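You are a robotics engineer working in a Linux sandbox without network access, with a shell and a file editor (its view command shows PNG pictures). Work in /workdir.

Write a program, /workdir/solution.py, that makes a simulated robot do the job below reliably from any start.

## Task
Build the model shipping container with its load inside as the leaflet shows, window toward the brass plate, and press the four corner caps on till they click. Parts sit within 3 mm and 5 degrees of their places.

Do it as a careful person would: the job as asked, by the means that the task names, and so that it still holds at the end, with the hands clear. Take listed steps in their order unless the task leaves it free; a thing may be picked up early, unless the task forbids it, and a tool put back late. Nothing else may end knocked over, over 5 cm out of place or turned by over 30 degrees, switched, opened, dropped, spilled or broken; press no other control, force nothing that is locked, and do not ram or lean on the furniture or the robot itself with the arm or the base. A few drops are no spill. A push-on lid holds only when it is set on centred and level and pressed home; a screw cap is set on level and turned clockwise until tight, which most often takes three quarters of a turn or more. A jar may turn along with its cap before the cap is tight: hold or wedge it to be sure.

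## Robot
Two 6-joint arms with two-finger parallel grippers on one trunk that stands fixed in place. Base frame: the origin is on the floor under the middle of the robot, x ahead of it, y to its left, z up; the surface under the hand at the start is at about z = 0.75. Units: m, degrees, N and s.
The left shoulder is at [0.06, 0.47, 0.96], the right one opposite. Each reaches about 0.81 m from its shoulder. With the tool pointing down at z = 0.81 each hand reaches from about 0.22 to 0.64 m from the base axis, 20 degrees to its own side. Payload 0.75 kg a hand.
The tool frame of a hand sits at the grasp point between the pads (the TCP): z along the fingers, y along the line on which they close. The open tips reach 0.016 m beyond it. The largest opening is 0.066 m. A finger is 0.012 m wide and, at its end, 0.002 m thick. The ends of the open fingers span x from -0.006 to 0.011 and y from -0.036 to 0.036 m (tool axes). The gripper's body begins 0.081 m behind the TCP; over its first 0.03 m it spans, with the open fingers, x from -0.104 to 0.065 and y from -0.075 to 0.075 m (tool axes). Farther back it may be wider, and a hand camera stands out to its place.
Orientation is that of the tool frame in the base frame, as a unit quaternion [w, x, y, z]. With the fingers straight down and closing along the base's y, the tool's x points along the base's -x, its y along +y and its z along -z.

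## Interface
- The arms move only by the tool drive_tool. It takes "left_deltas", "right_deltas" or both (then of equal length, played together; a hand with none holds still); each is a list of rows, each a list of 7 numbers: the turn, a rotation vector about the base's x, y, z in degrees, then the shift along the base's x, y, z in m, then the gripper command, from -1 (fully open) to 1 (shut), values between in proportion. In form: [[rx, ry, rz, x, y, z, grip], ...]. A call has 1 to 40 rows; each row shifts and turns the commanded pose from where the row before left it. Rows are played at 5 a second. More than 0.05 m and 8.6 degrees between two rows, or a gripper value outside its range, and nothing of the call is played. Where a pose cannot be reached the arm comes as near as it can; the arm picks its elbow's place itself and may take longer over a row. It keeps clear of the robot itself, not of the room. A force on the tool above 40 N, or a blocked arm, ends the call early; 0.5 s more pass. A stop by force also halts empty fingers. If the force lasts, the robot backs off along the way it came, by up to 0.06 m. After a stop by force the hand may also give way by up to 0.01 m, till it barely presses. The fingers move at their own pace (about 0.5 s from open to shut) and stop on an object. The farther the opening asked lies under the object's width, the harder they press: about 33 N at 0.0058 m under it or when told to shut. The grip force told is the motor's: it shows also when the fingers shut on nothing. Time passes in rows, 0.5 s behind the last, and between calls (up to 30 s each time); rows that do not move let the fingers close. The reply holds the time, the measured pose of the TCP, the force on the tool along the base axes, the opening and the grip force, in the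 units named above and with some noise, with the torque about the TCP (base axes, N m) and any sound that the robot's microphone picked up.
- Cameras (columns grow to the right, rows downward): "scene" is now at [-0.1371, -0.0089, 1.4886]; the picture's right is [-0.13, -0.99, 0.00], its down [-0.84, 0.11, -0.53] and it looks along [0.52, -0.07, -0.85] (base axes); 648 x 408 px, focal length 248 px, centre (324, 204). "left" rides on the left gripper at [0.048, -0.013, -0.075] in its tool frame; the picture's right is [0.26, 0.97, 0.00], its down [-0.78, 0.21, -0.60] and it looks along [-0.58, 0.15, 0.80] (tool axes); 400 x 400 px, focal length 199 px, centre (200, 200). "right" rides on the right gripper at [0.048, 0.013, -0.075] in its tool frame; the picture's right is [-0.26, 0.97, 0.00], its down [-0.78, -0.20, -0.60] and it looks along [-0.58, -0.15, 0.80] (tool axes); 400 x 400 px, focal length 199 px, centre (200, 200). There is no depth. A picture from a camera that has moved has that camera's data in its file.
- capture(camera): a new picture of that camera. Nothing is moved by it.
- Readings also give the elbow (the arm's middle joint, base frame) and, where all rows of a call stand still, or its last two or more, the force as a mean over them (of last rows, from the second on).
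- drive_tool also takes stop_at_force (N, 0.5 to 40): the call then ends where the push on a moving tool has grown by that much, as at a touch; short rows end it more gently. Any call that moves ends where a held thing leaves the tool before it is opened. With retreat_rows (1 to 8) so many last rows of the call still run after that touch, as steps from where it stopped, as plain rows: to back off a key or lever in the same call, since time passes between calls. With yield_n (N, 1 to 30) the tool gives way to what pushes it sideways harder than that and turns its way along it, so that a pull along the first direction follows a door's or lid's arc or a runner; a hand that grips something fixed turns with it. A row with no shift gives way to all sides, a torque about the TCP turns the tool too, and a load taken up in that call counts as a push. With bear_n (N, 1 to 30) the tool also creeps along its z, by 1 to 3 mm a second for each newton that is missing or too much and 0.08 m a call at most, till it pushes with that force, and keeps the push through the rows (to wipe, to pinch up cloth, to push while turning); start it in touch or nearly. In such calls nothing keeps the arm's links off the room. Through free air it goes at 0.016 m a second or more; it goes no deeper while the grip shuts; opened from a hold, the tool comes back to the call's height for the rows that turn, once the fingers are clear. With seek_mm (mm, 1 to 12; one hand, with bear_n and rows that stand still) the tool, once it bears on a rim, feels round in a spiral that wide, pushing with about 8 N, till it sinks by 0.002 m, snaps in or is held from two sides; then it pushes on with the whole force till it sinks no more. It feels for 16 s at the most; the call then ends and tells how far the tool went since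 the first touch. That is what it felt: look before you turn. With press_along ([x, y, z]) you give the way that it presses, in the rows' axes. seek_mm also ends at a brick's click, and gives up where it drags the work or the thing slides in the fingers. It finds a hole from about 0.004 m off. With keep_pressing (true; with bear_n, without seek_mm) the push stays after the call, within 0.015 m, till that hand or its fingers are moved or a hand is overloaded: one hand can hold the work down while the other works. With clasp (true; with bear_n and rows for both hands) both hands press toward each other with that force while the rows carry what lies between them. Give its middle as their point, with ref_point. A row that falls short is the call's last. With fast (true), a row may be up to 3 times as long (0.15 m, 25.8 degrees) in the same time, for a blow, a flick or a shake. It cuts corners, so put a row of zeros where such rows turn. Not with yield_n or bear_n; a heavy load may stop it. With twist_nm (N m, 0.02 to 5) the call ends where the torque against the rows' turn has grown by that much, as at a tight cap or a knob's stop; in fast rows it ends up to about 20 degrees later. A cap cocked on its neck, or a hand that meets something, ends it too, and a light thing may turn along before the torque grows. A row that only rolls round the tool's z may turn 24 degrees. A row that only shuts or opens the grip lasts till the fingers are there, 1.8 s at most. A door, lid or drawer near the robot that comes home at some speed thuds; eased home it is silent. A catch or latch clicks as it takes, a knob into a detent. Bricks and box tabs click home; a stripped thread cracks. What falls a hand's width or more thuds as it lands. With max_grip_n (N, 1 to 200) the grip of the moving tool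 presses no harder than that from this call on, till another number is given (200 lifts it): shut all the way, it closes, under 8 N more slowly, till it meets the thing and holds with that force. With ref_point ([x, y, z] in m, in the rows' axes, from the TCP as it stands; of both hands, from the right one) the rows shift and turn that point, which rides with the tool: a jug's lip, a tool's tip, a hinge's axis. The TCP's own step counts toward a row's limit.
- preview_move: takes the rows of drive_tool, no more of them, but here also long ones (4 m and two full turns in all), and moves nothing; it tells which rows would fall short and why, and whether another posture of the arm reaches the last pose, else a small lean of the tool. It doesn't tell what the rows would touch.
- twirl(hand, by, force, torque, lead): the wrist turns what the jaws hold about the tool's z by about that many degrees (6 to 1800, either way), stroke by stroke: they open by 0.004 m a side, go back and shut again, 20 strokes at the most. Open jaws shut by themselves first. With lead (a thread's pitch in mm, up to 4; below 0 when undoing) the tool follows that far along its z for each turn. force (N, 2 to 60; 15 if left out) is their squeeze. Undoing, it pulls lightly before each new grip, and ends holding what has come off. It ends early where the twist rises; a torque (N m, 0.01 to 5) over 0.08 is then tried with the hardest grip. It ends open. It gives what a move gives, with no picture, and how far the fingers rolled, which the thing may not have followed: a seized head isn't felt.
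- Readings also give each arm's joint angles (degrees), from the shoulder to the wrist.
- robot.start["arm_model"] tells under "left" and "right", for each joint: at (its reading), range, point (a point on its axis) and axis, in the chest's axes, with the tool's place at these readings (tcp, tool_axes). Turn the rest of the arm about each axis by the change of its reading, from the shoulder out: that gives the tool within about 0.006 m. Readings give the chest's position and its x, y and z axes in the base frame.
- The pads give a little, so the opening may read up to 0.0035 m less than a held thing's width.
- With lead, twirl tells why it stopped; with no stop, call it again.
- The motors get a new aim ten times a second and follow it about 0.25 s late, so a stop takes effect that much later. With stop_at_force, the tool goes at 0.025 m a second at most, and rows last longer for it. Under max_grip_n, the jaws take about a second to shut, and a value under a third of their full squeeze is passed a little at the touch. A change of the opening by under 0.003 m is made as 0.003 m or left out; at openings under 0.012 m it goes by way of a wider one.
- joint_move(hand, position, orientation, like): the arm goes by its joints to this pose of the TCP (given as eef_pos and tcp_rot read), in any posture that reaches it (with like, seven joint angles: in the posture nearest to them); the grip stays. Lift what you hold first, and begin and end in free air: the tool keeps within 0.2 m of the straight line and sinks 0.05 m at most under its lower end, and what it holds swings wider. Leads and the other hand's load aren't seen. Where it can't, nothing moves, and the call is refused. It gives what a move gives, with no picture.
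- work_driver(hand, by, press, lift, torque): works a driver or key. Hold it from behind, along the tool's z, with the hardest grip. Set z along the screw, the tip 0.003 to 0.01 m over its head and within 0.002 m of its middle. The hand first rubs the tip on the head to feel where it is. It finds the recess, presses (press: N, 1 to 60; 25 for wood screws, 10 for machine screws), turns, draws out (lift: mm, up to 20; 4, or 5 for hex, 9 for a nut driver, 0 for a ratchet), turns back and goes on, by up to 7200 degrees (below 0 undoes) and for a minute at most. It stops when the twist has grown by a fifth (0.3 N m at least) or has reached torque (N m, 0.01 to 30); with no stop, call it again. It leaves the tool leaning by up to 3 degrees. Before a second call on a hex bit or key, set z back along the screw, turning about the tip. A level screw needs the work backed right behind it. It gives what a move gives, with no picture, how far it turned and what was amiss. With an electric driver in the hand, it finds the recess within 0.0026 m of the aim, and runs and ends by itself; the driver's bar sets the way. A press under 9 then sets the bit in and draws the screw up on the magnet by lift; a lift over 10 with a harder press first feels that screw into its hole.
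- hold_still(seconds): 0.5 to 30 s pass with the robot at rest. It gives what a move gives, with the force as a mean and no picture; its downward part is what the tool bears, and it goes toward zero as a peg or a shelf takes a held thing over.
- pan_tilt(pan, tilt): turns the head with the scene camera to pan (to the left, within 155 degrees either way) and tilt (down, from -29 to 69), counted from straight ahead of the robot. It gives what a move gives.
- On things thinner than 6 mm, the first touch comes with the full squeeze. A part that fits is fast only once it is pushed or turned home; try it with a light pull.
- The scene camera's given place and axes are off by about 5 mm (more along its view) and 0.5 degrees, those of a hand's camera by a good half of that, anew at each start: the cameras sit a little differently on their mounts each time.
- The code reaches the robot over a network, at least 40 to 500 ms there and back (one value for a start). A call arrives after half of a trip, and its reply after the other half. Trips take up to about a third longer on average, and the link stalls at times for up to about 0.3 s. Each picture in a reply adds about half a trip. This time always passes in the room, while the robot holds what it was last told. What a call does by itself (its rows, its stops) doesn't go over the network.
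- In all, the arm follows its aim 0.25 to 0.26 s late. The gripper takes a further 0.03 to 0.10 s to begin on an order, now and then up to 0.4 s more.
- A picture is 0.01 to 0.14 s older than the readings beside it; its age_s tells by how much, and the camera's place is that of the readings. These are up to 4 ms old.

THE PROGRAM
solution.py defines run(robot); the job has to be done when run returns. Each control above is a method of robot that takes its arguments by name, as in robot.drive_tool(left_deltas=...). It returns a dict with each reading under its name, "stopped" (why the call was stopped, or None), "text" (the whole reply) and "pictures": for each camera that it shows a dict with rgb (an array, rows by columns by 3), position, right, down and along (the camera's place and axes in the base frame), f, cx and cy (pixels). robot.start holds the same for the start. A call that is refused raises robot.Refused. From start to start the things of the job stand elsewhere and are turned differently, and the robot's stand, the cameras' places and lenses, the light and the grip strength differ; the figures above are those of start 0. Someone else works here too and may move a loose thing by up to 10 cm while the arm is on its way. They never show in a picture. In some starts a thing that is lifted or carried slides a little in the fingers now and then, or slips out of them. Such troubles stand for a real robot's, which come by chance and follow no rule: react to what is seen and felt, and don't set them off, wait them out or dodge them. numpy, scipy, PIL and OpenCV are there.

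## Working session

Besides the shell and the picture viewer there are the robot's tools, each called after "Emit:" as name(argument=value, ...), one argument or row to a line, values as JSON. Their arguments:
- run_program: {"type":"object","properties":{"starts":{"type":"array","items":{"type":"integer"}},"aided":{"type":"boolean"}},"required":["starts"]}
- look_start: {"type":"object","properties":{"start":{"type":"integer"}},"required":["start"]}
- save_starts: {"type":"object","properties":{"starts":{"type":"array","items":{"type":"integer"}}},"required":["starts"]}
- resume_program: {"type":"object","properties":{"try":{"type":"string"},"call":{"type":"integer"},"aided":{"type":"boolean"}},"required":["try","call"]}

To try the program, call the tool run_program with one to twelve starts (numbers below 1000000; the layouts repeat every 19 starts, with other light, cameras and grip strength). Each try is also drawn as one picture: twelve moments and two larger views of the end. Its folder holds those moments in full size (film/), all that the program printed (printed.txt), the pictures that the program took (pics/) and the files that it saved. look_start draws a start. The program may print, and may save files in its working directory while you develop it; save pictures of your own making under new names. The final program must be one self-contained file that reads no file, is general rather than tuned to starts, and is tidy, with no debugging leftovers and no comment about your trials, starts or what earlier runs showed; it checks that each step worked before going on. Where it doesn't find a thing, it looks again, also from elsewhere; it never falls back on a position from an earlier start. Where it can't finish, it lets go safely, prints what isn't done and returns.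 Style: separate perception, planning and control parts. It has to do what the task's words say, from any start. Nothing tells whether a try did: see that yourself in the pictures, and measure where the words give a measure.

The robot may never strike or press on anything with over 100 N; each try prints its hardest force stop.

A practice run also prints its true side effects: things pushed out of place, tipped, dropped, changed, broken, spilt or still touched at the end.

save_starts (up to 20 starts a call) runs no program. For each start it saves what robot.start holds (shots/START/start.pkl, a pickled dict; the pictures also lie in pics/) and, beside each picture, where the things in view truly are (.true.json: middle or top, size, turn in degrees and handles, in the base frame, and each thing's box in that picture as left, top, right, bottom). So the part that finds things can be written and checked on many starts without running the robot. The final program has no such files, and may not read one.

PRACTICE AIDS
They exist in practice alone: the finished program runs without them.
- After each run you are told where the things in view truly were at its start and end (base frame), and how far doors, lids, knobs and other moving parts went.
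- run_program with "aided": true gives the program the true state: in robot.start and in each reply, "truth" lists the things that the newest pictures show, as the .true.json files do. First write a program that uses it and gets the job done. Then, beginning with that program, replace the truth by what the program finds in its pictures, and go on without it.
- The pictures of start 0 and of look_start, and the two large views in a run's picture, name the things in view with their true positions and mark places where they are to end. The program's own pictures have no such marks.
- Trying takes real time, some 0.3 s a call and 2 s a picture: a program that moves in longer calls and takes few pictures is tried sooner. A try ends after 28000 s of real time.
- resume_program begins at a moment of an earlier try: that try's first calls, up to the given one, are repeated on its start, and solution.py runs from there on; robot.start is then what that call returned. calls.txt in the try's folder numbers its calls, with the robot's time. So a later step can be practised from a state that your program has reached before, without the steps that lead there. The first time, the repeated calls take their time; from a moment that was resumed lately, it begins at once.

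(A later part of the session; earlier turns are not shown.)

```bash
cd /workdir && cat src/85_scout.py
```

```text
# ======================================================================================
# Control: looking
# ======================================================================================

class Scout:
    """Moves the cameras to where they tell most, and keeps track of the things.

    usual: how well the model fits the pictures of each hand when it is where it is thought to be.
    """

    PATCH = np.mgrid[-0.06:0.07:0.03, -0.06:0.07:0.03, 0:0.05:0.04].reshape(3, -1).T

    def __init__(self, link, space, arms):
        self.link, self.space, self.arms, self.belief = link, space, arms, space.belief
        self.sight = Sight(self.belief)
        self.finder, self.viewer = Finder(self.sight), Viewer(space)
        self.plinth, self.brass = self.belief.add(PLINTH, np.eye(4), np.zeros(6)), 0
        self.head_angles, self.strictness, self.usual = [(0, 55), (-12, 50), (12, 50)], 1.0, {}

    def hand_for(self, point):
        return self.belief.hands["left" if point[1] > -0.03 else "right"]

    def snap(self, hand):
        return self.sight.picture(self.link.capture(hand.name), hand)

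    def go_and_look(self, hand, target, points, distances, **wishes):
        """Takes a hand to the best place to see the points from."""
        sample = Picture(self.link.lenses[hand.name], hand.camera, hand)
        self.arms[hand].travel(self.viewer.choose(sample, target, points, distances, **wishes))

    def clear(self, hand):
        """Parks a hand, unless it holds something. The other one goes first if it hangs over it."""
        other = self.belief.other(hand)
        offset = (other.pose - hand.pose)[:3, 3]
        if not self.belief.held(hand):
            if offset[2] > 0 and norm(offset) < 0.3 and not self.belief.held(other):
                with contextlib.suppress(Trouble):
                    self.arms[other].park()
            self.arms[hand].park()

    def view(self, hand, target, points, distances, **wishes):
        """A picture from the best place to see the points from, by the other hand if that one is not free."""
        hand = self.belief.other(hand) if self.belief.held(hand) else hand
        self.clear(self.belief.other(hand))
        self.arms[hand].open_wide()
        self.go_and_look(hand, target, points, distances, **wishes)
        return self.snap(hand)

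    def overview(self):
        """A picture of the whole table, each from a slightly different angle."""
        for hand in self.arms:
            self.clear(hand)
        pan, tilt = self.head_angles.pop(0)
        self.head_angles.append((pan, tilt))
        self.link.call("pan_tilt", pan=pan, tilt=tilt)
        return self.sight.picture(self.link.capture("scene"))

    def model(self):
        return [self.plinth] + [thing for thing in self.belief.things if thing.parent is self.plinth and thing.sure]

    def model_fit(self, traces):
        """How well the traces of a picture bear out the model, and by how many points."""
        traces, back = [traces[thing] for thing in self.model() if thing in traces], inverse(self.plinth.pose)
        if not traces:
            return 0, 0
        tangents = np.vstack([trace.tangents @ (back @ trace.thing.pose)[:3, :3].T for trace in traces])
        return balanced_mean(np.concatenate([trace.hits for trace in traces]), tangents), len(tangents)

    def view_plinth(self, hand, **wishes):
        place = self.plinth.pose
        return self.view(hand, apply(place, Z * 30 * MM), apply(place, PLINTH.sketches[60][0][:, 0]), (0.19, 0.23),
                         high=True, **wishes)

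    def spot_plinth(self, picture):
        """Takes the plinth to be where a search of the whole picture finds it, turned as little as may be."""
        found = min(self.finder.plinth(picture) @ PLINTH.turns, key=lambda place: norm(place - self.plinth.pose))
        self.belief.put(self.plinth, None, found, spread(0.03, 0, 0, 0.3))

    def measure_model(self, picture):
        """Whether a picture shows the whole model. If that is not clearly where it was, it is searched for."""
        best, state = 0.8 * self.usual[picture.hand], None
        for look, doubt in (None, 0.02), (None, 0.25), (lambda: picture, 1), (self.overview, 1):
            with self.belief.trial():
                if look:
                    self.spot_plinth(look())
                self.belief.loosen(self.plinth, doubt * spread(0, 3, 10, 0))
                with self.sight.being_strict():
                    fit, count = self.model_fit(self.sight.observe(picture, self.model()))
                if fit > best and count > 150:
                    best, state = fit, self.belief.save()
            if best > 0.9 * self.usual[picture.hand]:
                break
        if state:
            self.belief.restore(state)
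        return bool(state)

    def locate_plinth(self, hand):
        """Measures the model anew."""
        for roll in 0, 60, -60, 0:
            with contextlib.suppress(Trouble):
                if self.measure_model(self.view_plinth(hand, near=np.eye(6)[5] * roll * DEG if roll else None)):
                    return
            hand = self.belief.other(hand)
        raise Trouble("the plinth is not to be made out")

    def calibrate(self, hand):
        """Looks at the plinth with the wrist turned in several ways, which tells the errors of the arm.

        If the pictures do not all agree in the end, the plinth is searched for and it begins again.
        """
        for bar in 0.72, 0.68, 0.64, 0.6, 0.56:
            pictures, saved = [], self.belief.save()
            for forearm, roll in (0, 0), (-35, -70), (35, -30), (35, 90), (-35, 40):
                joints = np.array([0, 0, 0, forearm, 0, roll]) * DEG
                pictures.append(self.view_plinth(hand, earlier=pictures, near=joints))
                if self.sight.refine(self.plinth, pictures[-1:]) < Sight.GOOD:
                    break
            with self.belief.trial():
                fits = [self.sight.refine(self.plinth, [picture]) for picture in pictures]
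            note("calibration", np.array(fits))
            if len(fits) == 5 and min(fits) > bar:
                self.usual[hand] = np.mean(fits)
                self.brass += sum(self.finder.brass_side(self.plinth, picture) for picture in pictures)
                return pictures
            self.belief.restore(saved)
            self.glimpse_plinth()
        raise Trouble(f"the {hand.name} camera does not make out the plinth")

    def glimpse_plinth(self):
        """Finds the plinth in a picture of the whole table, and gives that."""
        picture = self.overview()
        self.spot_plinth(picture)
        self.belief.loosen(self.plinth, spread(0, 1.5, 8, 0))
        self.sight.observe(picture)
        return picture

    def sweep(self, spots, earlier=()):
        """Pictures of the table around the spots, as far as they can be had."""
        pictures = []
        for spot in spots:
            with contextlib.suppress(Trouble):
                pictures.append(self.view(self.hand_for(spot), spot, spot + self.PATCH, (0.16, 0.2), high=True,
                                          earlier=[*earlier, *pictures]))
                self.sight.observe(pictures[-1])
        return pictures

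    def survey(self):
        """Finds the plinth, calibrates both arms on it, and finds the boards and the parts."""
        for arm in self.arms.values():
            arm.jump(arm.home)
        pictures = [self.glimpse_plinth()]
        centre = self.plinth.middle
        self.space.zones.append(Fixture(LEAFLET, pose((centre[0] - 0.04, centre[1], TABLE))))
        for name, side in SIDES.items():
            pictures += self.calibrate(self.belief.hands[name])
            steps = np.array([(-7, -9), (7, -9), (7, 0), (7, 8), (-7, 8), (-7, 0)]) * (0.01, 0.01 * side)
            pictures += self.sweep(self.finder.wood_middle(pictures[0], centre, side) + np.c_[steps, [30 * MM] * 6])
        self.face_brass_plate()
        self.find_all(pictures, centre)

    def face_brass_plate(self):
        """Turns the plinth's frame so that the brass plate is on its -y side."""
        for hand, side in itertools.product(self.arms, (-1, 1)):
            if abs(self.brass) < 1.5:
                face = apply(self.plinth.pose, np.array([(x, 67 * side, 6) for x in range(-100, 101, 20)]) * MM)
                with contextlib.suppress(Trouble):
                    picture = self.view(hand, face[5], face, (0.16, 0.2, 0.24), facing=[self.plinth.pose[:3, 1]],
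                                        high=True)
                    self.track_plinth(picture)
                    self.brass += self.finder.brass_side(self.plinth, picture)
        note("brass", self.brass)
        if abs(self.brass) < 1.5:
            raise Trouble("the brass plate is nowhere to be seen")
        if self.brass > 0:
            self.belief.reframe(self.plinth, PLINTH.turns[1])

    def find_all(self, pictures, centre):
        area = Finder.AREA[::3]
        for side in SIDES.values():
            near = (np.abs(area[:, :2] - centre[:2] - (-0.04, 0.3 * side)) < (0.13, 0.14)).all(1)
            self.finder.find(pictures, BOARD, 1, area[near])
        self.finder.outline_table(pictures)
        for kind in PARTS:
            for thing in self.finder.find(pictures, kind, kind.count, self.finder.area()):
                thing.sure = self.convincing(thing) and tilt_of(thing.pose) < 8 * DEG
        for thing in [thing for thing in self.belief.things if thing.kind in PARTS and not self.convincing(thing)]:
            self.refind(thing)
        for kind in PARTS:
            while len(self.belief.all(kind)) < kind.count and self.search(kind):
                pass
        racked = [thing for thing in self.belief.things if thing.kind in WALLS + (POST,) and thing.pose[2, 2] > 0.9]
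        self.belief.fixtures += [Fixture(thing.kind.rack, thing.pose) for thing in racked]

    @staticmethod
    def convincing(thing):
        """Whether a find is beyond doubt. A wall shows less of itself; caps and pallets are easily mistaken."""
        bars = {CAP: 1.62, PALLET: 1.6, **dict.fromkeys(WALLS, 1.25)}
        return bool(thing) and thing.worth > bars.get(thing.kind, 1.45)

    def haunts(self, kind, near):
        """Groups of spots to look at for a thing: near the point given, where its colour shows, and everywhere."""
        if near is not None:
            yield np.r_[near[:2], TABLE + 20 * MM] + np.array([(-4, 0, 0), (3, 5, 0), (3, -5, 0)]) * 0.01
        scene = self.overview()
        self.sight.observe(scene)
        yield from self.finder.hints(scene, kind, 3)[:, None] + np.array([(-2, 0, 0), (2, 0, 0)]) * 0.01
        spots = np.mgrid[0.3:0.62:0.14, -0.56:0.6:0.14, 0:1].reshape(3, -1).T + Z * (TABLE + 20 * MM)
        spots = spots[self.belief.table_room(spots) > -30 * MM]
        rows = [spots[spots[:, 1] == y] for y in np.unique(spots[:, 1])]
        yield from sorted(rows, key=lambda row: abs(row[0, 1] - (0 if near is None else near[1])))

    def search(self, kind, near=None, doubtful=None):
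        """Looks for one more thing of that kind. If none is convincing, the best of the doubtful ones is taken."""
        earlier = []
        for spots in self.haunts(kind, near):
            pictures = self.sweep(spots)
            found = self.finder.find(pictures + earlier, kind, 1, self.finder.area(spots, 0.14), askew=kind in WALLS)
            thing, earlier = self.inspect(found[0]) if found else None, pictures
            if self.convincing(thing):
                return thing
            if thing:
                self.belief.remove(thing)
                doubtful = max(thing, doubtful or thing, key=lambda thing: thing.worth)
        if doubtful:
            return self.inspect(self.belief.add(kind, doubtful.pose, spread(2, 2, 1.5, 1.5)))
        return None

    def inspect(self, thing):
        """Finds a loose part anew from close by. Gives None if it is not about there."""
        kind, middle, pictures = thing.kind, thing.middle, []
        points, distances = apply(thing.pose, kind.sketches[60][0][:, 0]), np.array([0.07, 0.1]) + kind.shape.radius
        for facing in [thing.pose[:3, 2]], None, [X, Y]:
            with contextlib.suppress(Trouble):
                pictures.append(self.view(self.hand_for(middle), middle, points, distances, earlier=pictures,
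                                          facing=facing))
                self.sight.observe(pictures[-1], [other for other in self.belief.things if other is not thing])
        self.belief.remove(thing)
        self.finder.follow_boards(pictures)
        for found in self.finder.find(pictures, kind, 1, self.finder.area(middle[None], 0.11), askew=True):
            found.sure = norm(found.middle - middle) < 50 * MM
            return found
        return None

    def refind(self, thing):
        """Finds a loose part anew: first from close by, and if it is not there, farther and farther around."""
        found = self.inspect(thing)
        if self.convincing(found):
            return found
        if found:
            self.belief.remove(found)
        return self.search(thing.kind, thing.middle, found)

    def confirm(self, thing, hand):
        """Measures a part that is about to be taken. False if it is not about where it was.

        Less is asked of the fit each time that it has fallen short.
        """
        picture, tipped = self.snap(hand), tilt_of(thing.pose) > 4 * DEG or thing.kind in WALLS
        self.belief.loosen(thing, spread(2 * tipped, 3, 3, 1 * tipped), pose(thing.middle))
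        bar = Sight.GOOD + self.strictness * (0.1 if thing.kind in WALLS else 0.28)
        thing.sure = share_fitting([self.sight.observe(picture).get(thing)])[0] > bar
        self.strictness = 1.0 if thing.sure else self.strictness / 2
        if thing.sure and thing.parent is None:
            self.finder.settle(thing, [picture])
        return thing.sure

    def track_plinth(self, picture):
        """Absorbs a picture of the model, which may have been pushed a little, or moved. Gives the traces."""
        things = [thing for thing in self.belief.things if not isinstance(thing.parent, Hand)]
        usual, outcomes = self.usual[picture.hand], []
        for sigmas, handicap in (spread(0, 0.1, 0.25, 0), 0), (spread(0, 2, 5, 0), 0.06):
            with self.belief.trial():
                self.belief.loosen(self.plinth, sigmas)
                traces = self.sight.observe(picture, things)
                fit, count = self.model_fit(traces)
                outcomes.append((fit - handicap, count, traces, self.belief.save()))
            if (0.92 * usual - fit) * count < 12:
                break
        note("track" * (len(outcomes) > 1), usual, *[np.array(outcome[:2]) for outcome in outcomes])
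        fit, count, traces, state = max(outcomes, key=lambda outcome: outcome[0])
        if (0.78 * usual - fit) * count > 12:
            raise Moved("the model has been moved")
        self.belief.restore(state)
        self.usual[picture.hand] += 0.1 * (fit - usual) * (count > 150)
        for thing, trace in traces.items():
            thing.missed = 0 if trace.fit > Sight.GOOD else thing.missed + (len(trace.points) > 30)
        return traces

    def study(self, thing):
        """Measures a part of the model from two sides. Gives how well the pictures bear it out."""
        points, pictures = apply(thing.pose, thing.kind.sketches[60][0][:, 0]), []
        for _ in range(2):
            pictures.append(self.view(self.hand_for(thing.middle), thing.middle, points, (0.09, 0.13, 0.18),
                                      earlier=pictures))
            self.track_plinth(pictures[-1])
        shift = spread(3, 3, 2, 3), spread(1, 1, 1, 1)
        return self.sight.reconsider(thing, pictures, pose(thing.middle), shift, 0.15)

    def twist_of(self, post):
        """Looks at a post from above. Gives how far it is twisted on its rod."""
        marks = POST.shape.marks[:, 0]
        points = apply(post.pose, marks[marks[:, 2] > POST.height - 4 * MM])
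        self.track_plinth(self.view(self.hand_for(post.middle), points.mean(0), points, (0.07, 0.1, 0.13), facing=[Z]))
        note("twist", post.local[:3, 3], yaw_of(post.local) / DEG, np.sqrt(self.belief.doubt(post, post.parent)[2, 2]) / DEG)
        return abs(yaw_of(post.local))

    def watch(self, thing, eyes):
        """Measures the model and a held part by the cameras of those hands.

        The part may have slid in the fingers, and then it may hide what should be seen of the model.
        """
        pictures = [self.snap(hand) for hand in eyes]
        refit = functools.partial(self.sight.reconsider, thing, pictures, thing.parent.pose @ pose(PADS),
                                  (SLIDE, 1.5 * CREEP), 0.2 / len(eyes))
        for picture in pictures:
            try:
                self.track_plinth(picture)
            except Moved:
                refit()
                self.track_plinth(picture)
        refit()

    def post_lookout(self, thing):
        """Puts the free hand where it sees what matters of a held part. Gives the hands that see the part."""
        holder, marks = thing.parent, thing.shape.marks[:, 0]
        points, ends = apply(thing.pose, marks), np.abs(marks[:, 0]) > thing.shape.high[0] - 15 * MM
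        if thing.kind in WALLS + (ROOF,):
            points, facing = points[ends] - 12 * MM * Z, [thing.pose[:3, 1]] if thing.kind in WALLS else None
        else:
            points = points[points[:, 2] < points[:, 2].min() + 10 * MM]
            facing = [holder.pose[:3, 1], 0.8 * np.cross(holder.pose[:3, 1], Z)]
        points = points[::len(points) // 40 + 1]
        try:
            self.go_and_look(self.belief.other(holder), points.mean(0), points, (0.09, 0.13, 0.17, 0.22, 0.28, 0.35),
                             facing=facing)
        except Trouble:
            return [holder]
        return [holder, self.belief.other(holder)]
```

```bash
cd /workdir && cat src/95_job.py src/20_kit.py
```

```text
# ======================================================================================
# The job
# ======================================================================================

class Job:
    """Works through the leaflet."""

    ROUNDS, TROUBLES, FAILURES = 16, 5, 3

    def __init__(self, robot):
        self.belief = Belief()
        self.link, space = Link(robot, self.belief), Space(self.belief)
        self.arms = {hand: Arm(self.link, space, hand) for hand in self.belief.hands.values()}
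        self.scout, self.planner = Scout(self.link, space, self.arms), Planner(space)
        self.fitter, self.steps, self.stand = Fitter(self.scout, self.planner), [], np.zeros(3)

    @property
    def seats(self):
        return [seat for step in self.steps for seat in step]

    def open_seats(self, kind=None):
        return [seat for seat in self.seats if not seat.part and kind in (None, seat.kind)]

    def spare_parts(self, kind):
        return [thing for thing in self.belief.all(kind) if all(thing is not seat.part for seat in self.seats)]

    def draw_plinth_near(self):
        """Slides the plinth to where both arms reach all of it, unless it still stands there."""
        if norm(self.scout.plinth.middle - self.stand) < 20 * MM:
            return
        for _ in range(8):
            pull = Slider(self.belief, self.scout.plinth, self.open_seats()).choose(self.planner)
            if pull is None:
                break
            try:
                self.fitter.pull(*pull)
            except Trouble as trouble:
                print(f"While sliding the plinth, {trouble}.")
            self.scout.locate_plinth(pull[0].hand)
        self.stand = self.scout.plinth.middle

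    def choose_part(self, seat):
        """The part for a seat: one that lies on the plinth and is in the way, or else the handiest."""
        parts, back = self.spare_parts(seat.kind), inverse(seat.plinth.pose)
        there = [part for part in parts if (np.abs(apply(back, part.middle)) < PLINTH.shape.high)[:2].all()]
        paired = [part for part, other in pair_up(parts, self.open_seats(seat.kind)) if other is seat]
        return (there + paired + parts)[0]

    def advance(self, thing, seat, troubles):
        """Moves a part to its seat, or a stage nearer to it, unless it has fallen into one."""
        depth = 20 * MM if thing.kind in WALLS else 0
        for near in [near for near in self.scout.finder.seats if not near.part and near.meets(thing)]:
            self.belief.reframe(thing, min(thing.kind.turns, key=lambda step: norm(thing.pose @ step - near.place)))
            seat, depth = near, max((near.mouth - thing.pose)[2, 3], 0)
            if self.link.clicked if thing.kind is CAP else near.takes(thing, 1 + 0.15 * troubles):
                self.fitter.accept(thing, near)
                return
        thing.sure = False
        take, leave = self.planner.plan(thing, Station(thing.pose, thing.kind.turns, depth), seat, 0.7 * troubles)
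        note("move", thing.kind.name, take.hand.name, thing.middle, tilt_of(thing.pose) / DEG, leave.station is seat)
        if self.fitter.take(thing, take, leave):
            eyes = self.fitter.deliver(thing, leave.station, leave.opening)
            if leave.station is seat and thing.kind is CAP:
                self.belief.put(thing, seat.plinth, seat.place, spread(1, 1, 0.5, 0.5))
                self.fitter.accept(thing, seat)
            elif leave.station is seat:
                self.fitter.verify(thing, seat, eyes)

    def recover(self, seat):
        """After trouble: frees the hands, measures the model anew, and looks for what was lost."""
        lost = self.fitter.free_hands()
        with contextlib.suppress(Trouble):
            self.scout.locate_plinth(self.scout.hand_for(seat.place[:3, 3]))
        for kind, spot in lost:
            with contextlib.suppress(Trouble):
                self.scout.search(kind, spot)

    def fill(self, seat):
        """Tries to bring a part into a seat, each time a little differently."""
        troubles = 0
        for _ in range(self.ROUNDS):
            self.fitter.pushed.clear()
            try:
                self.draw_plinth_near()
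                if not self.spare_parts(seat.kind) and not self.scout.search(seat.kind):
                    print(f"A {seat.kind.name} is nowhere to be seen.")
                    return
                thing = self.choose_part(seat)
                if thing.sure:
                    self.advance(thing, seat, troubles)
                else:
                    self.scout.refind(thing)
            except SETBACKS as trouble:
                print(f"Trouble: {trouble}.")
                troubles += 1
                self.recover(seat)
                self.square_posts([guide for guide in seat.guides if guide in self.fitter.pushed])
            if seat.part or troubles == self.TROUBLES:
                return

    def review(self):
        """While the model is open, looks again at its parts that the latest pictures did not bear out."""
        for seat in self.seats if self.open_seats(ROOF) else []:
            if seat.part and seat.part.missed > 2:
                thing, seat.part = seat.part, None
                thing.sure = False
                try:
                    self.fitter.verify(thing, seat, [])
                except Trouble as trouble:
                    print(f"Trouble: {trouble}.")

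    def square_posts(self, seats):
        """The walls may have twisted the posts in these seats on their rods."""
        for seat in [seat for seat in seats if seat.kind is POST]:
            for _ in range(2):
                try:
                    self.fitter.square(seat)
                    break
                except Trouble as trouble:
                    print(f"Trouble: {trouble}.")
                    self.recover(seat)

    def prepare(self):
        self.scout.survey()
        self.steps = leaflet(self.scout.plinth)

    def build(self):
        """Fills the seats in their order. One that fails is tried again after the others of its step."""
        failed = []
        for _ in range(2 * len(self.seats)):
            self.scout.finder.seats = next((step for step in self.steps if not all(seat.part for seat in step)), [])
            seat = min((seat for seat in self.scout.finder.seats if not seat.part), key=failed.count, default=None)
            if seat is None or len(failed) == self.FAILURES:
                return
            if seat.kind is ROOF:
                self.square_posts(self.seats)
            self.fill(seat)
            failed += [] if seat.part else [seat]
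            self.review()

    def finish(self):
        """Takes the hands clear and tells what is not done."""
        self.fitter.free_hands()
        for hand in self.arms:
            with contextlib.suppress(Trouble):
                self.scout.clear(hand)
        left = [seat.kind.name for seat in self.open_seats()] if self.steps else ["everything"]
        print("Not done: " + ", ".join(left) + "." if left else "The container is built.")


def run(robot):
    job = Job(robot)
    try:
        job.prepare()
        job.build()
    except SETBACKS as trouble:
        print(f"Giving up: {trouble}.")
    job.finish()


# ======================================================================================
# Geometry: the kit. Each origin is the middle of the thing's underside.
# ======================================================================================

TABLE = 0.75
RACK_FLOOR = TABLE + 4 * MM
RODS = [(x, y) for x in (-113, 113) for y in (-43, 43)]
ROD_TOP = 122 * MM


class Kind:
    """One sort of thing: how many there are, their colour and shape, and how they are gripped.

    folds: in how many turns about its axis it looks alike (0 if it is round).
    cue: a colour and a height on the axis where that shows.
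    tipped: by how many degrees it may lie tipped over. reversible: whether both ends are alike.
    grip: the height on the axis where the pads take it, and its width there, in millimetres.
    solid: a simpler shape to keep clear of. squeeze: the most force that the fingers may use, in newtons.
    """

    def __init__(self, name, count, colour, folds, shape, grip=(0, 0), cue=None, tipped=(), reversible=False,
                 solid=None, squeeze=200):
        self.name, self.count, self.colour, self.folds, self.shape = name, count, colour, folds, shape
        self.height, self.solid, self.reversible, self.squeeze = shape.high[2], solid or shape, reversible, squeeze
        self.grip_height, self.width = np.array(grip) * MM
        self.cue = cue or (colour, self.height / 2)
        self.sketches = {count: shape.sketch(count) for count in (60, 200)}
        self.filling, self.bulk = shape.filling(24, 1 * MM), self.solid.filling(24, 1 * MM)
        self.stances, self.leanings = [self.resting(rot(Y * angle * DEG)) for angle in (0, *tipped)], []
        ends = [np.eye(4), pose(Z * self.height, rot(Y * np.pi))][:1 + reversible]
        self.turns = np.array([end @ turn(Z * 2 * np.pi * share / (folds or 24))
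                               for end in ends for share in range(folds or 24)])

    def resting(self, matrix):
        """The pose with that rotation in which the thing rests on the origin, its middle above it."""
        middle, lowest = matrix @ self.shape.middle, (self.shape.marks[:, 0] @ matrix[2]).min()
        return pose((-middle[0], -middle[1], -lowest if matrix[2, 2] < 1 else 0), matrix)


def panel(name, colour, half_length, glazed=False, bars=()):
    plate = block(half_length, 1.9, 0, 84)
    lines = [((x + side, y, 8), (x + side, y, 38), Y * np.sign(y))
             for x in bars for side in (-0.9, 0.9) for y in (-1.9, 1.9)]
    shape = Shape([plate] + [hollow(half_length - 9, 1.9, 4.5, 79.5)] * glazed, lines=lines)
    kind = Kind(name, 1, colour, 2, shape, grip=(72, 3.8), cue=(colour, 82 * MM if glazed else 50 * MM),
                solid=Shape([plate]), squeeze=22 if glazed else 200)
    kind.leanings = [kind.resting(rot(X * angle * DEG)) for angle in (-40, -20, 20, 40, 62, 90)]
    kind.rack = Shape([block(0.8 * half_length, 2.7, 8, 20, 0, y) for y in (-5.3, 5.3)])
    return kind


def fork_slots():
    """The rims of the two dark slots in each side of a pallet."""
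    rim = np.array([(-7.2, 24.9, 2.9), (7.2, 24.9, 2.9), (7.2, 24.9, 7.9), (-7.2, 24.9, 7.9)])
    sides = [rot(Z * quarter * np.pi / 2).round() for quarter in range(4)]
    return [(side @ (start + X * x), side @ (end + X * x), side @ Y)
            for side in sides for x in (-11.5, 11.5) for start, end in zip(rim, np.roll(rim, 1, 0))]


PLINTH = Kind("plinth", 1, "plinth", 2, Shape(
    [block(134.6, 65.5, 0.5, 12.7), block(121.9, 51.9, 12.7, 22.7)]
    + [hollow(25.8, 25.8, 17.7, 22.7, x, 0) for x in (-64, 0, 64)]
    + [block(2.85, 2.85, 22.7, 107.4, x, y) for x, y in RODS],
    [(x, y, 2.8, 107.4, 121.5) for x, y in RODS]), cue=("plinth", 18 * MM))
ROD = Kind("rod", 4, "plinth", 4, Shape([block(2.85, 2.85, 22.7, 107.4)]), grip=(44, 5.7))
BOARD = Kind("board", 2, "wood", 2, Shape([block(150, 130, 0, 12)]))
PALLET = Kind("pallet", 3, "wood", 4, Shape(
    [block(24.9, 24.9, 0, 16), hollow(18.85, 18.85, 11, 16)], lines=fork_slots()),
    grip=(13.5, 49.8), tipped=(90, 180))
BIN = Kind("bin", 2, "green", 4, Shape(
    [block(18, 18, 0, 4.5), block(21.8, 21.8, 4.5, 33), hollow(18.85, 18.85, 29, 33)]),
    grip=(23, 43.6), tipped=(90, 180), squeeze=14)
MARBLE = Kind("marble block", 1, "white", 4, Shape([block(17.8, 17.8, 0, 46)]), grip=(33, 35.6), tipped=(90,),
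              reversible=True)
DRUM = Kind("drum", 1, "red", 0, Shape(cylinders=[(0, 0, 17.6, 0, 48)]), grip=(33, 35.2), tipped=(90,),
            reversible=True)
POST = Kind("post", 4, "blue", 4, Shape(
    [block(8.85, 8.85, 0, 85), hollow(3.4, 3.4, 0, 85)]
    + [hollow(2.6, 2.25, 0, 85, 0, y) for y in (-6.75, 6.75)]
    + [hollow(2.25, 2.6, 0, 85, x, 0) for x in (-6.75, 6.75)]),
    grip=(70, 17.7), tipped=(90,), reversible=True, solid=Shape([block(8.85, 8.85, 0, 85)]))
POST.rack = Shape([block(3, 3, 0, 16)])
SHORT_WALL, LONG_WALL = panel("short wall", "blue", 37.4), panel("long wall", "blue", 107.4)
DOOR, WINDOW = panel("door", "ivory", 37.4, bars=(-22, -9, 9, 22)), panel("window", "sky", 107.4, glazed=True)
ROOF = Kind("roof", 1, "blue", 2, Shape(
    [block(122, 52, 0, 4), block(30, 10, 4, 22)], holes=[(x, y, 3.4, 4) for x, y in RODS]),
    grip=(14, 20), cue=("yellow", 14 * MM))
CAP = Kind("cap", 4, "orange", 0, Shape(cylinders=[(0, 0, 8.35, 0, 13.5)]), grip=(8.7, 16.7), tipped=(90,))
WALLS = (SHORT_WALL, LONG_WALL, DOOR, WINDOW)
PARTS = (ROOF, LONG_WALL, WINDOW, SHORT_WALL, BIN, DRUM, POST, DOOR, MARBLE, CAP, PALLET)
```

```bash
cd /workdir && cat src/80_move.py src/75_grasp.py
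```

```text
# ======================================================================================
# Control: the link to the robot, and moving one arm
# ======================================================================================

class Link:
    """Calls the robot and hands its readings on to the belief."""

    def __init__(self, robot, belief):
        self.robot, self.belief, self.clicked = robot, belief, False
        self.lenses, self.offsets = dict(robot.start["pictures"]), {name: [] for name in SIDES}
        self.read(robot.start)

    def call(self, control, **arguments):
        try:
            reply = getattr(self.robot, control)(**arguments)
        except self.robot.Refused as refusal:
            raise Trouble(f"{control} was refused ({refusal})") from None
        self.clicked |= any(sound in reply["text"] for sound in ("click", "snap"))
        if "left_eef_pos" in reply:
            self.read(reply)
        return reply

    def read(self, reply):
        for name, hand in self.belief.hands.items():
            matrix = Rotation.from_quat(np.roll(reply[f"{name}_tcp_rot"], -1)).as_matrix()
            joints = np.delete(reply[f"{name}_joint angles"], 2) * DEG
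            joints = hand.parent.chain.fit(joints, pose(reply[f"{name}_eef_pos"], matrix))
            self.belief.read(hand, joints, reply[f"{name}_gripper_width"])

    def capture(self, name):
        """A picture. A hand camera's place tells whether the arm has crept since its last reading."""
        data = self.lenses[name] = self.call("capture", camera=name)["pictures"][name]
        if name in SIDES:
            hand, tool = self.belief.hands[name], camera_pose(data) @ inverse(CAMERA_MOUNT[name])
            read = hand.parent.chain.tool(hand.parent.joints)
            self.offsets[name].append(np.r_[twist_between(tool, read)[:3], (read - tool)[:3, 3]])
            offset = np.median(self.offsets[name], 0)
            tool = shifted(tool @ turn(offset[:3]), offset[3:])
            self.belief.read(hand, hand.parent.chain.solve(tool), hand.opening)
        return data


def eased(rows):
    """Shares of a way that takes so many rows at full speed, with a gentle start and end."""
    count = np.arange(int(np.ceil(rows)) + 2) + 0.5
    speeds = np.minimum(np.minimum(count, count[::-1]) / 2, 1)
    return np.cumsum(speeds) / speeds.sum()


class Arm:
    """Moves one arm. A joint stays off its command by a lag that depends on which way it turns.

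    LAGS holds these for both ways, and SAGS what gravity adds to them for each metre of lever.
    """

    LAGS = np.array([[-0.15, -0.27, 0.03, -0.14, -0.13, -0.18], [0.12, 0, 0.73, 0.2, 0.3, 0.13]]) * DEG
    SAGS = np.array([[0, 1.36, 0, 2.9, 1.3, 0], [0, 4.1, 0, 2.9, 1.3, 0]]) * DEG
    SCATTER = np.array([0.08, 0.14, 0.17, 0.11, 0.15, 0.13]) * DEG
    STIFFNESS = np.array([58, 260, 240, 80, 90, 9])
    CHOICES = np.array(list(itertools.product((0, 1), repeat=6))[1:])

    def __init__(self, link, space, hand):
        self.link, self.space, self.hand, self.chain = link, space, hand, hand.parent.chain
        self.learnt, self.aim, self.sent, self.grip = np.zeros((2, 6)), None, None, -1.0
        self.home = self.chain.solve(pose((0.36, 0.5 * self.chain.side, 1.05), DOWN))

    @property
    def joints(self):
        return self.hand.parent.joints

    def band(self, joints):
        """The command under which the joints rest at these angles, and by how much it can vary."""
        tool, points, axes = self.chain.forward(joints)
        levers = np.cross(np.repeat([points[3], tool[:3, 3]], 3, 0) - points, axes)[:, 2]
        forward, backward = self.LAGS + self.SAGS * levers + self.learnt
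        return joints - (backward + forward) / 2, (backward - forward) / 2

    def jump(self, joints):
        """Goes by the robot's own joint move, after which the command is known exactly."""
        self.aim = self.band(joints)[0]
        self.sent = self.chain.tool(self.aim)
        self.link.call("joint_move", hand=self.hand.name, position=self.sent[:3, 3].tolist(),
                       orientation=np.roll(Rotation.from_matrix(self.sent[:3, :3]).as_quat(), 1).tolist(),
                       like=np.insert(self.aim / DEG, 2, 0).tolist())

    def rows_to(self, start, end):
        """Rows are taken in rounded numbers, so each makes up for what the last one left."""
        tool = self.chain.tool(end)
        turned, shift = (rot_vector(tool @ inverse(self.sent)) / DEG).round(2), (tool - self.sent)[:3, 3].round(4)
        if norm(turned) < 8.4 and norm(shift) < 0.049:
            self.sent = pose(self.sent[:3, 3] + shift, rot(turned * DEG) @ self.sent[:3, :3])
            return [np.r_[turned, shift, self.grip].tolist()]
        return self.rows_to(start, (start + end) / 2) + self.rows_to((start + end) / 2, end)

    def command(self, aims, **options):
        """Plays commanded joint angles, one to a row."""
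        rows = [row for start, end in zip([self.aim, *aims], aims) for row in self.rows_to(start, end)]
        self.aim = aims[-1]
        for first in range(0, len(rows), 40):
            options[f"{self.hand.name}_deltas"] = rows[first:first + 40]
            stop = self.link.call("drive_tool", **options)["stopped"]
            if stop:
                with contextlib.suppress(Trouble):
                    self.jump(self.joints)
                raise Trouble(f"the {self.hand.name} arm was stopped ({stop})")

    def bend(self, force):
        """How far the commands must lead the joints for the tool to exert that force."""
        return force @ self.chain.jacobian(self.joints)[3:] / self.STIFFNESS

    def follow(self, path, force=None, relax=True):
        """Takes the joints along a path. Give a force (or zeros) wherever the tool may touch something."""
        steps = np.diff([self.joints, *path], axis=0)
        ways = np.clip(steps / (0.004 * DEG), -1, 1) * (np.abs(steps).sum(0) > 0.02 * DEG)
        rests, halves = np.swapaxes([self.band(joints) for joints in (self.joints, *path)], 0, 1)
        leads = ways * halves[1:] + (0 if force is None else self.bend(force))
        aims = rests[1:] + leads
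        self.command([rests[0] + 0.7 * leads[0], *aims, aims[-1], aims[-1]] + [rests[-1]] * relax)
        if force is None:
            way = ways[-1] * (np.abs(steps[-3:].sum(0)) > 0.08 * DEG)
            error = np.clip(self.joints - path[-1], -0.4 * DEG, 0.4 * DEG)
            self.learnt = 0.97 * self.learnt + (0.12 * np.abs(way) + 0.06 * np.array([way, -way])) * error

    def relax(self):
        self.command([self.band(self.joints)[0]] * 2)

    def travel(self, goal):
        """Goes to these joint angles, around whatever is in the way, and slowly down among the things."""
        path, balls = [self.joints], self.space.balls(self.hand)
        for stop in self.space.route(self.hand, goal):
            tools = np.array([self.chain.tool(joints) for joints in np.linspace(path[-1], stop, 5)])
            twists = np.array([twist_between(first, second) for first, second in zip(tools, tools[1:])])
            rows = 4 * max(norm(twists[:, :3], 1).max() / (7.5 * DEG), norm(twists[:, 3:], 1).max() / (40 * MM))
            first, last = lowest_points(tools[::4], balls)
            if last < TABLE + ROD_TOP:
                rows = max(rows, (first - last) / (12 * MM))
            if rows > 0.02:
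                path += list(path[-1] + eased(rows)[:, None] * (stop - path[-1]))
        if len(path) > 1:
            self.follow(np.array(path[1:]))

    def park(self):
        if norm(self.joints - self.home) > 8 * DEG:
            self.travel(self.home)

    def line(self, tool, stride):
        start = self.hand.pose
        twist = twist_between(start, tool)
        shares = eased(max(norm(twist[3:]) / stride, norm(twist[:3]) / (4 * DEG)))
        path = self.hand.joints_for(np.array([nudge(start, twist * share) for share in shares]))
        if not np.isfinite(strain(path, 6 * DEG)).all():
            raise Trouble(f"the {self.hand.name} arm does not reach")
        return path

    def straight(self, tool, stride=12 * MM, force=None):
        self.follow(self.line(tool, stride), force)

    def farthest(self, tool, shift):
        """The tool pose moved as far along the shift as the arm reaches."""
        tools = np.array([shifted(tool, shift * share) for share in np.linspace(1, 0, 9)])
        return tools[np.r_[np.isfinite(strain(self.hand.joints_for(tools[:-1]), 6 * DEG)), True].argmax()]

    def rise(self, shift):
        """Moves clear of what the tool may touch."""
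        self.straight(self.farthest(self.hand.pose, shift), 8 * MM, np.zeros(3))

    def trim(self, goal, local, tolerances, force=None):
        """One small move of a frame that rides on the tool, by those joints whose scatter is worth it."""
        now = self.hand.pose @ local
        error = twist_between(now, goal) / tolerances
        rows = adjoint(inverse(shifted(now, -self.hand.pose[:3, 3]))) @ self.chain.jacobian(self.joints)
        rows = rows / tolerances[:, None] * self.CHOICES[:, None]
        across = rows.transpose(0, 2, 1)
        steps = np.linalg.solve(across @ rows + np.eye(6) / (3 * DEG) ** 2, (across @ error)[..., None])
        costs = ((error - (rows @ steps)[..., 0]) ** 2).sum(1) + ((rows * self.SCATTER) ** 2).sum((1, 2))
        self.follow(self.joints + steps[costs.argmin()].T, force)

    def settle(self, goal, local, tolerances, tries, force=None):
        """Brings a frame that rides on the tool to the goal, unless it is blocked. Each move widens the tolerances."""
        for moves in range(tries):
            error = np.abs(twist_between(self.hand.pose @ local, goal))
            if (error < tolerances * (1 + 0.1 * moves)).all() or (moves > 2 and norm(error[3:]) > 4 * MM):
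                break
            if norm(error[3:]) > 5 * MM or norm(error[:3]) > 2.5 * DEG:
                self.straight(goal @ inverse(local), 8 * MM, force)
            else:
                self.trim(goal, local, tolerances, force)
        note("settled", moves, twist_between(goal, self.hand.pose @ local) / spread(1, 1, 1, 1))

    def swung(self, joints, local, drop):
        """The joints after the shoulder alone, which adds no scatter sideways, has lowered a frame on the tool."""
        point = (self.hand.pose_at(joints) @ local)[:3, 3]
        rate = np.cross(self.chain.forward(joints)[2][1], point - self.chain.shoulder)[2]
        return joints - np.eye(6)[1] * drop / rate

    def swing(self, local, drop, force=None):
        self.follow(np.linspace(self.joints, self.swung(self.joints, local, drop), 4)[1:], force)

    def drag(self, tools):
        """Follows the tool poses against a drag, which it learns on the way."""
        force = 6 * unit((tools[-1] - tools[0])[:3, 3])
        for part in np.array_split(self.hand.joints_for(np.array(tools[1:] + tools[-1:] * 4)), len(tools) // 4 + 1):
            self.follow(part, force, relax=False)
            rows = self.chain.jacobian(self.joints)[3:] / np.sqrt(self.STIFFNESS)
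            behind = (self.chain.tool(part[-1]) - self.chain.tool(self.joints))[:3, 3]
            force = force + 0.6 * np.linalg.solve(rows @ rows.T, behind)
            note("drag", behind / MM, force)
            if norm(force) > 26:
                break
        self.relax()

    def open(self, width):
        if abs(self.hand.opening - width) > 1.5 * MM or self.grip == 1:
            self.grip = max(1 - 2 * float(width) / WIDEST, -1.0)
            self.command([self.aim] * 2)

    def open_wide(self):
        """Takes the fingers out of the camera's view, if they are empty and have the room."""
        room = self.space.gaps(self.hand.pose[None], hand_balls(self.hand, WIDEST), hand=self.hand)[0]
        if self.grip < 1 and room > 10 * MM:
            self.open(WIDEST)

    def shut(self, squeeze=200):
        self.grip = 1.0
        self.command([self.aim] * (3 if squeeze > 30 else 8), max_grip_n=squeeze)

    def holds(self, width):
        return self.grip == 1 and max(width - 4.5 * MM, width / 2) < self.hand.opening < width + 2 * MM


# ======================================================================================
# Planning: grips, and how a part gets to its place
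# ======================================================================================

class Grip:
    """A way to hold a part: closing along the y of a frame on it, leaning about that axis.

    The frame lies between the middles of the pads, or aside from them, or nearer to the tips by what is shallow.
    """

    def __init__(self, frame, width, lean, shallow=0.0, aside=0.0):
        matrix = rot(Y * lean) @ DOWN
        self.frame, self.width = frame, width
        self.tool = frame @ pose(-matrix @ (PADS + (aside, 0, shallow)), matrix)
        self.cost = 2 * min(abs(lean) / (50 * DEG), 1) ** 2 + (shallow / (3.2 * MM)) ** 2 + abs(aside) / (4 * MM)


def grips_for(kind, upward, cramped):
    """The grips worth trying on a part whose axis points so much upward: across it, and if it lies, also endwise."""
    heights, leans = [kind.grip_height], np.arange(-42, 43, 7) if upward > 0.7 else np.arange(-174, 181, 6)
    if upward < -0.7:
        heights = [kind.height - kind.grip_height]
    if upward <= 0.7 and abs(heights[0] - kind.height / 2) > 4 * MM:
        heights.append(kind.height / 2)
    frames = [(pose(Z * height), kind.width) for height in heights]
    if abs(upward) <= 0.7 and kind.height < 52 * MM:
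        frames += [(pose(kind.shape.middle, rot(X * sign * np.pi / 2)), kind.height) for sign in (-1, 1)]
    offsets = [(0, 0), (2.5, 0)] + [(1, -4.5), (1, 4.5), (10, 0)] * cramped
    return [Grip(frame, width, lean * DEG, shallow * MM, aside * MM)
            for frame, width in frames for lean in leans for shallow, aside in offsets]


class Prod(Grip):
    """A way to hold the end of one finger squarely before the +y face of a post, the tool tipped away from it."""

    GAP, OPENING = 4 * MM, 14 * MM

    def __init__(self, lean, side):
        super().__init__(pose((0, POST.width / 2 + self.GAP, POST.grip_height)), 0, lean)
        self.end = pose((3 * MM, -side * (self.OPENING / 2 + 2.5 * MM), 16 * MM))
        matrix = rot(Y * lean) @ rot(X * -22 * DEG) @ DOWN * (side, side, 1)
        self.tool = self.frame @ pose(matrix=matrix) @ inverse(self.end)


class Station:
    """A pose where a part is taken up or put down, and the turns of the part that are all the same there.

    depth: how far the part slides in. play: how far it may be off, along its x and y, and still go in.
    guides: the seats whose parts make the recess or the slots for it.
    """

    def __init__(self, local, turns, depth=0.0, play=(2 * MM, 0.7 * MM), guides=()):
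        self.local, self.turns, self.depth, self.play, self.guides = local, turns, depth, np.array(play), guides
        self.lift = max(depth, 8 * MM) + 16 * MM

    @property
    def place(self):
        return self.local

    @property
    def home(self):
        return self.local

    @property
    def mouth(self):
        return shifted(self.place, Z * self.depth)


class Touch:
    """How a hand meets a part at a station: by which grip, with the part turned how, opened how wide."""

    def __init__(self, hand, grip, turn_about, opening, station):
        self.hand, self.grip, self.turn, self.opening, self.station = hand, grip, turn_about, opening, station

    def tool(self, place):
        return place @ self.turn @ self.grip.tool


def way_up(tools):
    """The direction nearest to straight up in which open fingers pass along a part."""
    up = Z - tools[..., :3, 1] * tools[..., 2:3, 1]
    return up / norm(up, -1)[..., None].clip(1e-6)


class Planner:
    """Finds grips that suit both ends of a move, by way of free spots if there is none.

    While it is cramped, it also allows grips that are tight, slanting or off the middle.
    """

    CLEAR = 40 * MM
    RELAY = 4.0

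    def __init__(self, space):
        self.space, self.belief, self.cramped = space, space.belief, False

    def rate(self, hand, grips, station, skip, roughly=False):
        """The cost of each of these equally wide grips at the station, with the best turn and opening for it."""
        tools = station.place @ station.turns[:, None] @ np.array([grip.tool for grip in grips])
        downward, level = (0.4, 0.9) if self.cramped else (0.55, 0.6)
        costs = np.where((tools[..., 2, 2] < -downward) & (np.abs(tools[..., 2, 1]) < level), 0.0, np.inf)
        open_ = np.isfinite(costs)
        tools, lifted = tools[open_], tools[open_]
        lifted[:, 2, 3] += station.lift
        joints = hand.joints_for(tools)
        cost = strain(joints) + strain(hand.joints_for(lifted)) + 0.1 * joints[:, 5] ** 2
        cost += 0.3 * (1 + tools[:, 2, 2]) + 3 * tools[:, 2, 1] ** 2
        cost += 4 * np.maximum(tools[:, 1, 2] * hand.parent.chain.side, 0) ** 2 * isinstance(station, Seat)
        openings = np.minimum(np.maximum(grips[0].width + np.array([14, 6]) * MM, (22 * MM, 14 * MM)), WIDEST)
        wide, left = np.zeros(len(tools), int), np.flatnonzero(np.isfinite(cost))
        steps = np.array([0] if roughly else [0, 0.2, 0.5, 1]) * max(station.lift, self.CLEAR)
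        passing = np.repeat(tools[left, None], len(steps), 1)
        passing[..., :3, 3] += way_up(tools[left])[:, None] * steps[:, None]
        extras = []
        for opening in openings[int(roughly or isinstance(station, Seat)):]:
            gaps = self.space.gaps(passing.reshape(-1, 4, 4), hand_balls(hand, opening), skip)
            gaps = gaps.reshape(-1, len(steps)).min(1)
            free = gaps > (-1 * MM if self.cramped else 1 * MM)
            extras.append(np.where(free, np.maximum(1 - gaps / (5 * MM), 0) * 1.5, np.inf))
        extras = np.array(extras) + np.array([0, 0.7])[:len(extras), None]
        cost[left] += extras.min(0)
        wide[left] = extras.argmin(0) + 2 - len(extras)
        costs[open_], widths = cost, np.zeros(costs.shape)
        widths[open_] = openings[wide]
        return costs.min(0), [Touch(hand, grips[index], station.turns[best], widths[best, index], station)
                              for index, best in enumerate(costs.argmin(0))]

    def table(self, thing, grips, station, roughly=False):
        """The costs and touches of all grips of both hands at a station."""
        rated = [self.rate(hand, list(alike), station, [thing], roughly) for hand in self.belief.hands.values()
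                 for _, alike in itertools.groupby(grips, lambda grip: grip.width)]
        return np.concatenate([costs for costs, _ in rated]), [touch for _, touches in rated for touch in touches]

    def spots(self, thing, handy):
        """Free level spots to put a part down, well apart from each other; if handy, a few near its own arm."""
        area = Finder.AREA[::7].copy()
        area[:, 2] = ground(self.belief, area, thing)
        reach = min(thing.shape.radius, 45 * MM) + 14 * MM
        ring = np.array([rot(Z * angle)[:, 0] * reach for angle in np.arange(8) * np.pi / 4])
        level = np.all([ground(self.belief, area + step, thing) == area[:, 2] for step in ring], 0)
        area = area[level & (self.belief.table_room(area) > reach + 25 * MM) & (area[:, 0] < 0.58)]
        room = np.full(len(area), 0.1)
        for body in self.belief.things + self.belief.fixtures:
            if body is not thing and getattr(body, "kind", None) is not BOARD:
                room = np.minimum(room, body.solid.distance(apply(inverse(body.pose), area + Z * 8 * MM)))
        chosen, far = [], np.abs(norm((area - Chain(side_of(thing)).shoulder)[:, :2], 1) - 0.38)
        for index in np.argsort(handy * 0.4 * far - room):
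            if room[index] > reach and all(norm(area[index] - other) > 0.06 for other in chosen):
                chosen.append(area[index])
        return chosen[:4 if handy else 24]

    def stopovers(self, thing, upward=1.0):
        """Stations on free spots, each with an extra cost. A part that is let go askew rights itself."""
        kind, tipping = thing.kind, np.arctan2(thing.kind.width, thing.kind.height)
        stances, turns, yaws = [(0, 3 * (kind in WALLS))], kind.turns, np.arange(0, 360 / (kind.folds or 360), 22.5)
        if upward <= 0.7 and kind not in WALLS:
            shares = np.array([-0.5, -0.25, 0, 0.25, 0.5])
            stances = [(share * tipping, abs(share)) for share in shares] + [(np.pi, 0)] * int(upward < -0.7)
            stances += [(sign * np.pi / 2 + share * (np.pi / 2 - tipping), abs(share))
                        for sign in (-1, 1) for share in (shares if upward < -0.7 else [0])]
            turns, yaws = kind.turns[np.abs(kind.turns[:, 1, 1]) > 0.999], np.arange(0, 180, 30)
        return [(Station(flat_pose(*spot, yaw * DEG) @ kind.resting(rot(Y * angle)), turns), 3 * extra)
                for spot in self.spots(thing, upward <= 0.7) for yaw in yaws for angle, extra in stances]

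    def plan(self, thing, start, goal, variety):
        """The touches at both ends of the next move of a part toward the goal; cramped ones if need be.

        The variety is how much chance adds to the costs, so that a move that failed is not merely repeated.
        """
        try:
            for self.cramped in False, True:
                touches = self.next_move(thing, start, goal, variety)
                if touches:
                    return touches
        finally:
            self.cramped = False
        raise Trouble(f"no grip brings the {thing.kind.name} to its place")

    def next_move(self, thing, start, goal, variety):
        """The cheapest way, direct or by up to three stopovers. From upright, a part always gets to its place."""
        grips = grips_for(thing.kind, start.place[2, 2], self.cramped)
        own = np.tile([grip.cost for grip in grips], 2) + RANDOM.uniform(0, variety, 2 * len(grips))
        (first, takes), (last, leaves) = self.table(thing, grips, start), self.table(thing, grips, goal)
        best = np.argmin(first + own + last)
        direct = (first + own + last)[best]
        worth_a_detour = direct > 1.5 * self.RELAY + variety and np.isfinite(first).any()
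        stations, checked = self.stopovers(thing, start.place[2, 2]) if worth_a_detour else [], {}
        costs = np.array([self.table(thing, grips, station, True)[0] + extra for station, extra in stations])
        righted = [start.place[2, 2] <= 0.7 < station.place[2, 2] for station, _ in stations]
        while stations:
            onward = np.minimum((costs + own + last).min(1), np.where(righted, self.RELAY, np.inf)) + self.RELAY
            for _ in range(2):
                onward = np.minimum(onward, (costs + own + (costs + onward[:, None]).min(0)).min(1) + self.RELAY)
            totals = first + own + costs + onward[:, None]
            index, choice = np.unravel_index(totals.argmin(), totals.shape)
            if totals.min() >= direct:
                break
            if index in checked:
                note("plan by a stopover", totals.min(), direct, checked[index][choice].station.place[:3, 2:].T)
                return takes[choice], checked[index][choice]
            exact, checked[index] = self.table(thing, grips, stations[index][0])
            costs[index] = exact + stations[index][1]
        note("plan direct", direct)
        return (takes[best], leaves[best]) if np.isfinite(direct) else None

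    def best_turn(self, thing, station):
        """The turn in which the hand that holds a part best brings it to the station, or None if it cannot."""
        hand = thing.parent
        places = np.array([shifted(station.place, Z * station.lift * share) for share in (0, 0.5, 1)])
        tools = places @ station.turns[:, None] @ inverse(thing.local)
        gaps = self.space.gaps(tools.reshape(-1, 4, 4), hand_balls(hand, hand.opening + 4 * MM), [thing])
        gaps = gaps.reshape(-1, 3).min(1)
        costs = strain(hand.joints_for(tools), 4 * DEG).max(1) + np.maximum(1 - gaps / (2 * MM), 0)
        costs += np.where(gaps > -2 * MM, 2.0 * (np.arange(len(gaps)) > 0), np.inf)
        return station.turns[costs.argmin()] if np.isfinite(costs.min()) else None

    def prod(self, seat):
        """The best touch for pushing on one of the outer faces of the post in a seat."""
        grips = [Prod(lean * DEG, side) for lean in range(-42, 43, 7) for side in (-1, 1)]
        outward = np.array([step for step in POST.turns if step[2, 2] > 0 and step[:3, 1] @ seat.local[:3, 3] > 0])
        costs, touches = self.table(seat.part, grips, Station(seat.home, outward))
        if np.isinf(costs).all():
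            raise Trouble("no hand gets at the post")
        return touches[np.argmin(costs + [touch.grip.cost for touch in touches])]

    def anywhere(self, thing):
        """Stations to get rid of a held part: upright if that can be, and else the way it hangs in the fingers."""
        yield from [] if thing.kind in WALLS else [station for station, _ in self.stopovers(thing)]
        hanging = thing.kind.resting(DOWN @ thing.local[:3, :3])
        for spot, yaw in itertools.product(self.spots(thing, True), (0, 45, -45)):
            yield Station(flat_pose(*spot, yaw * DEG) @ hanging, thing.kind.turns[:1])
```

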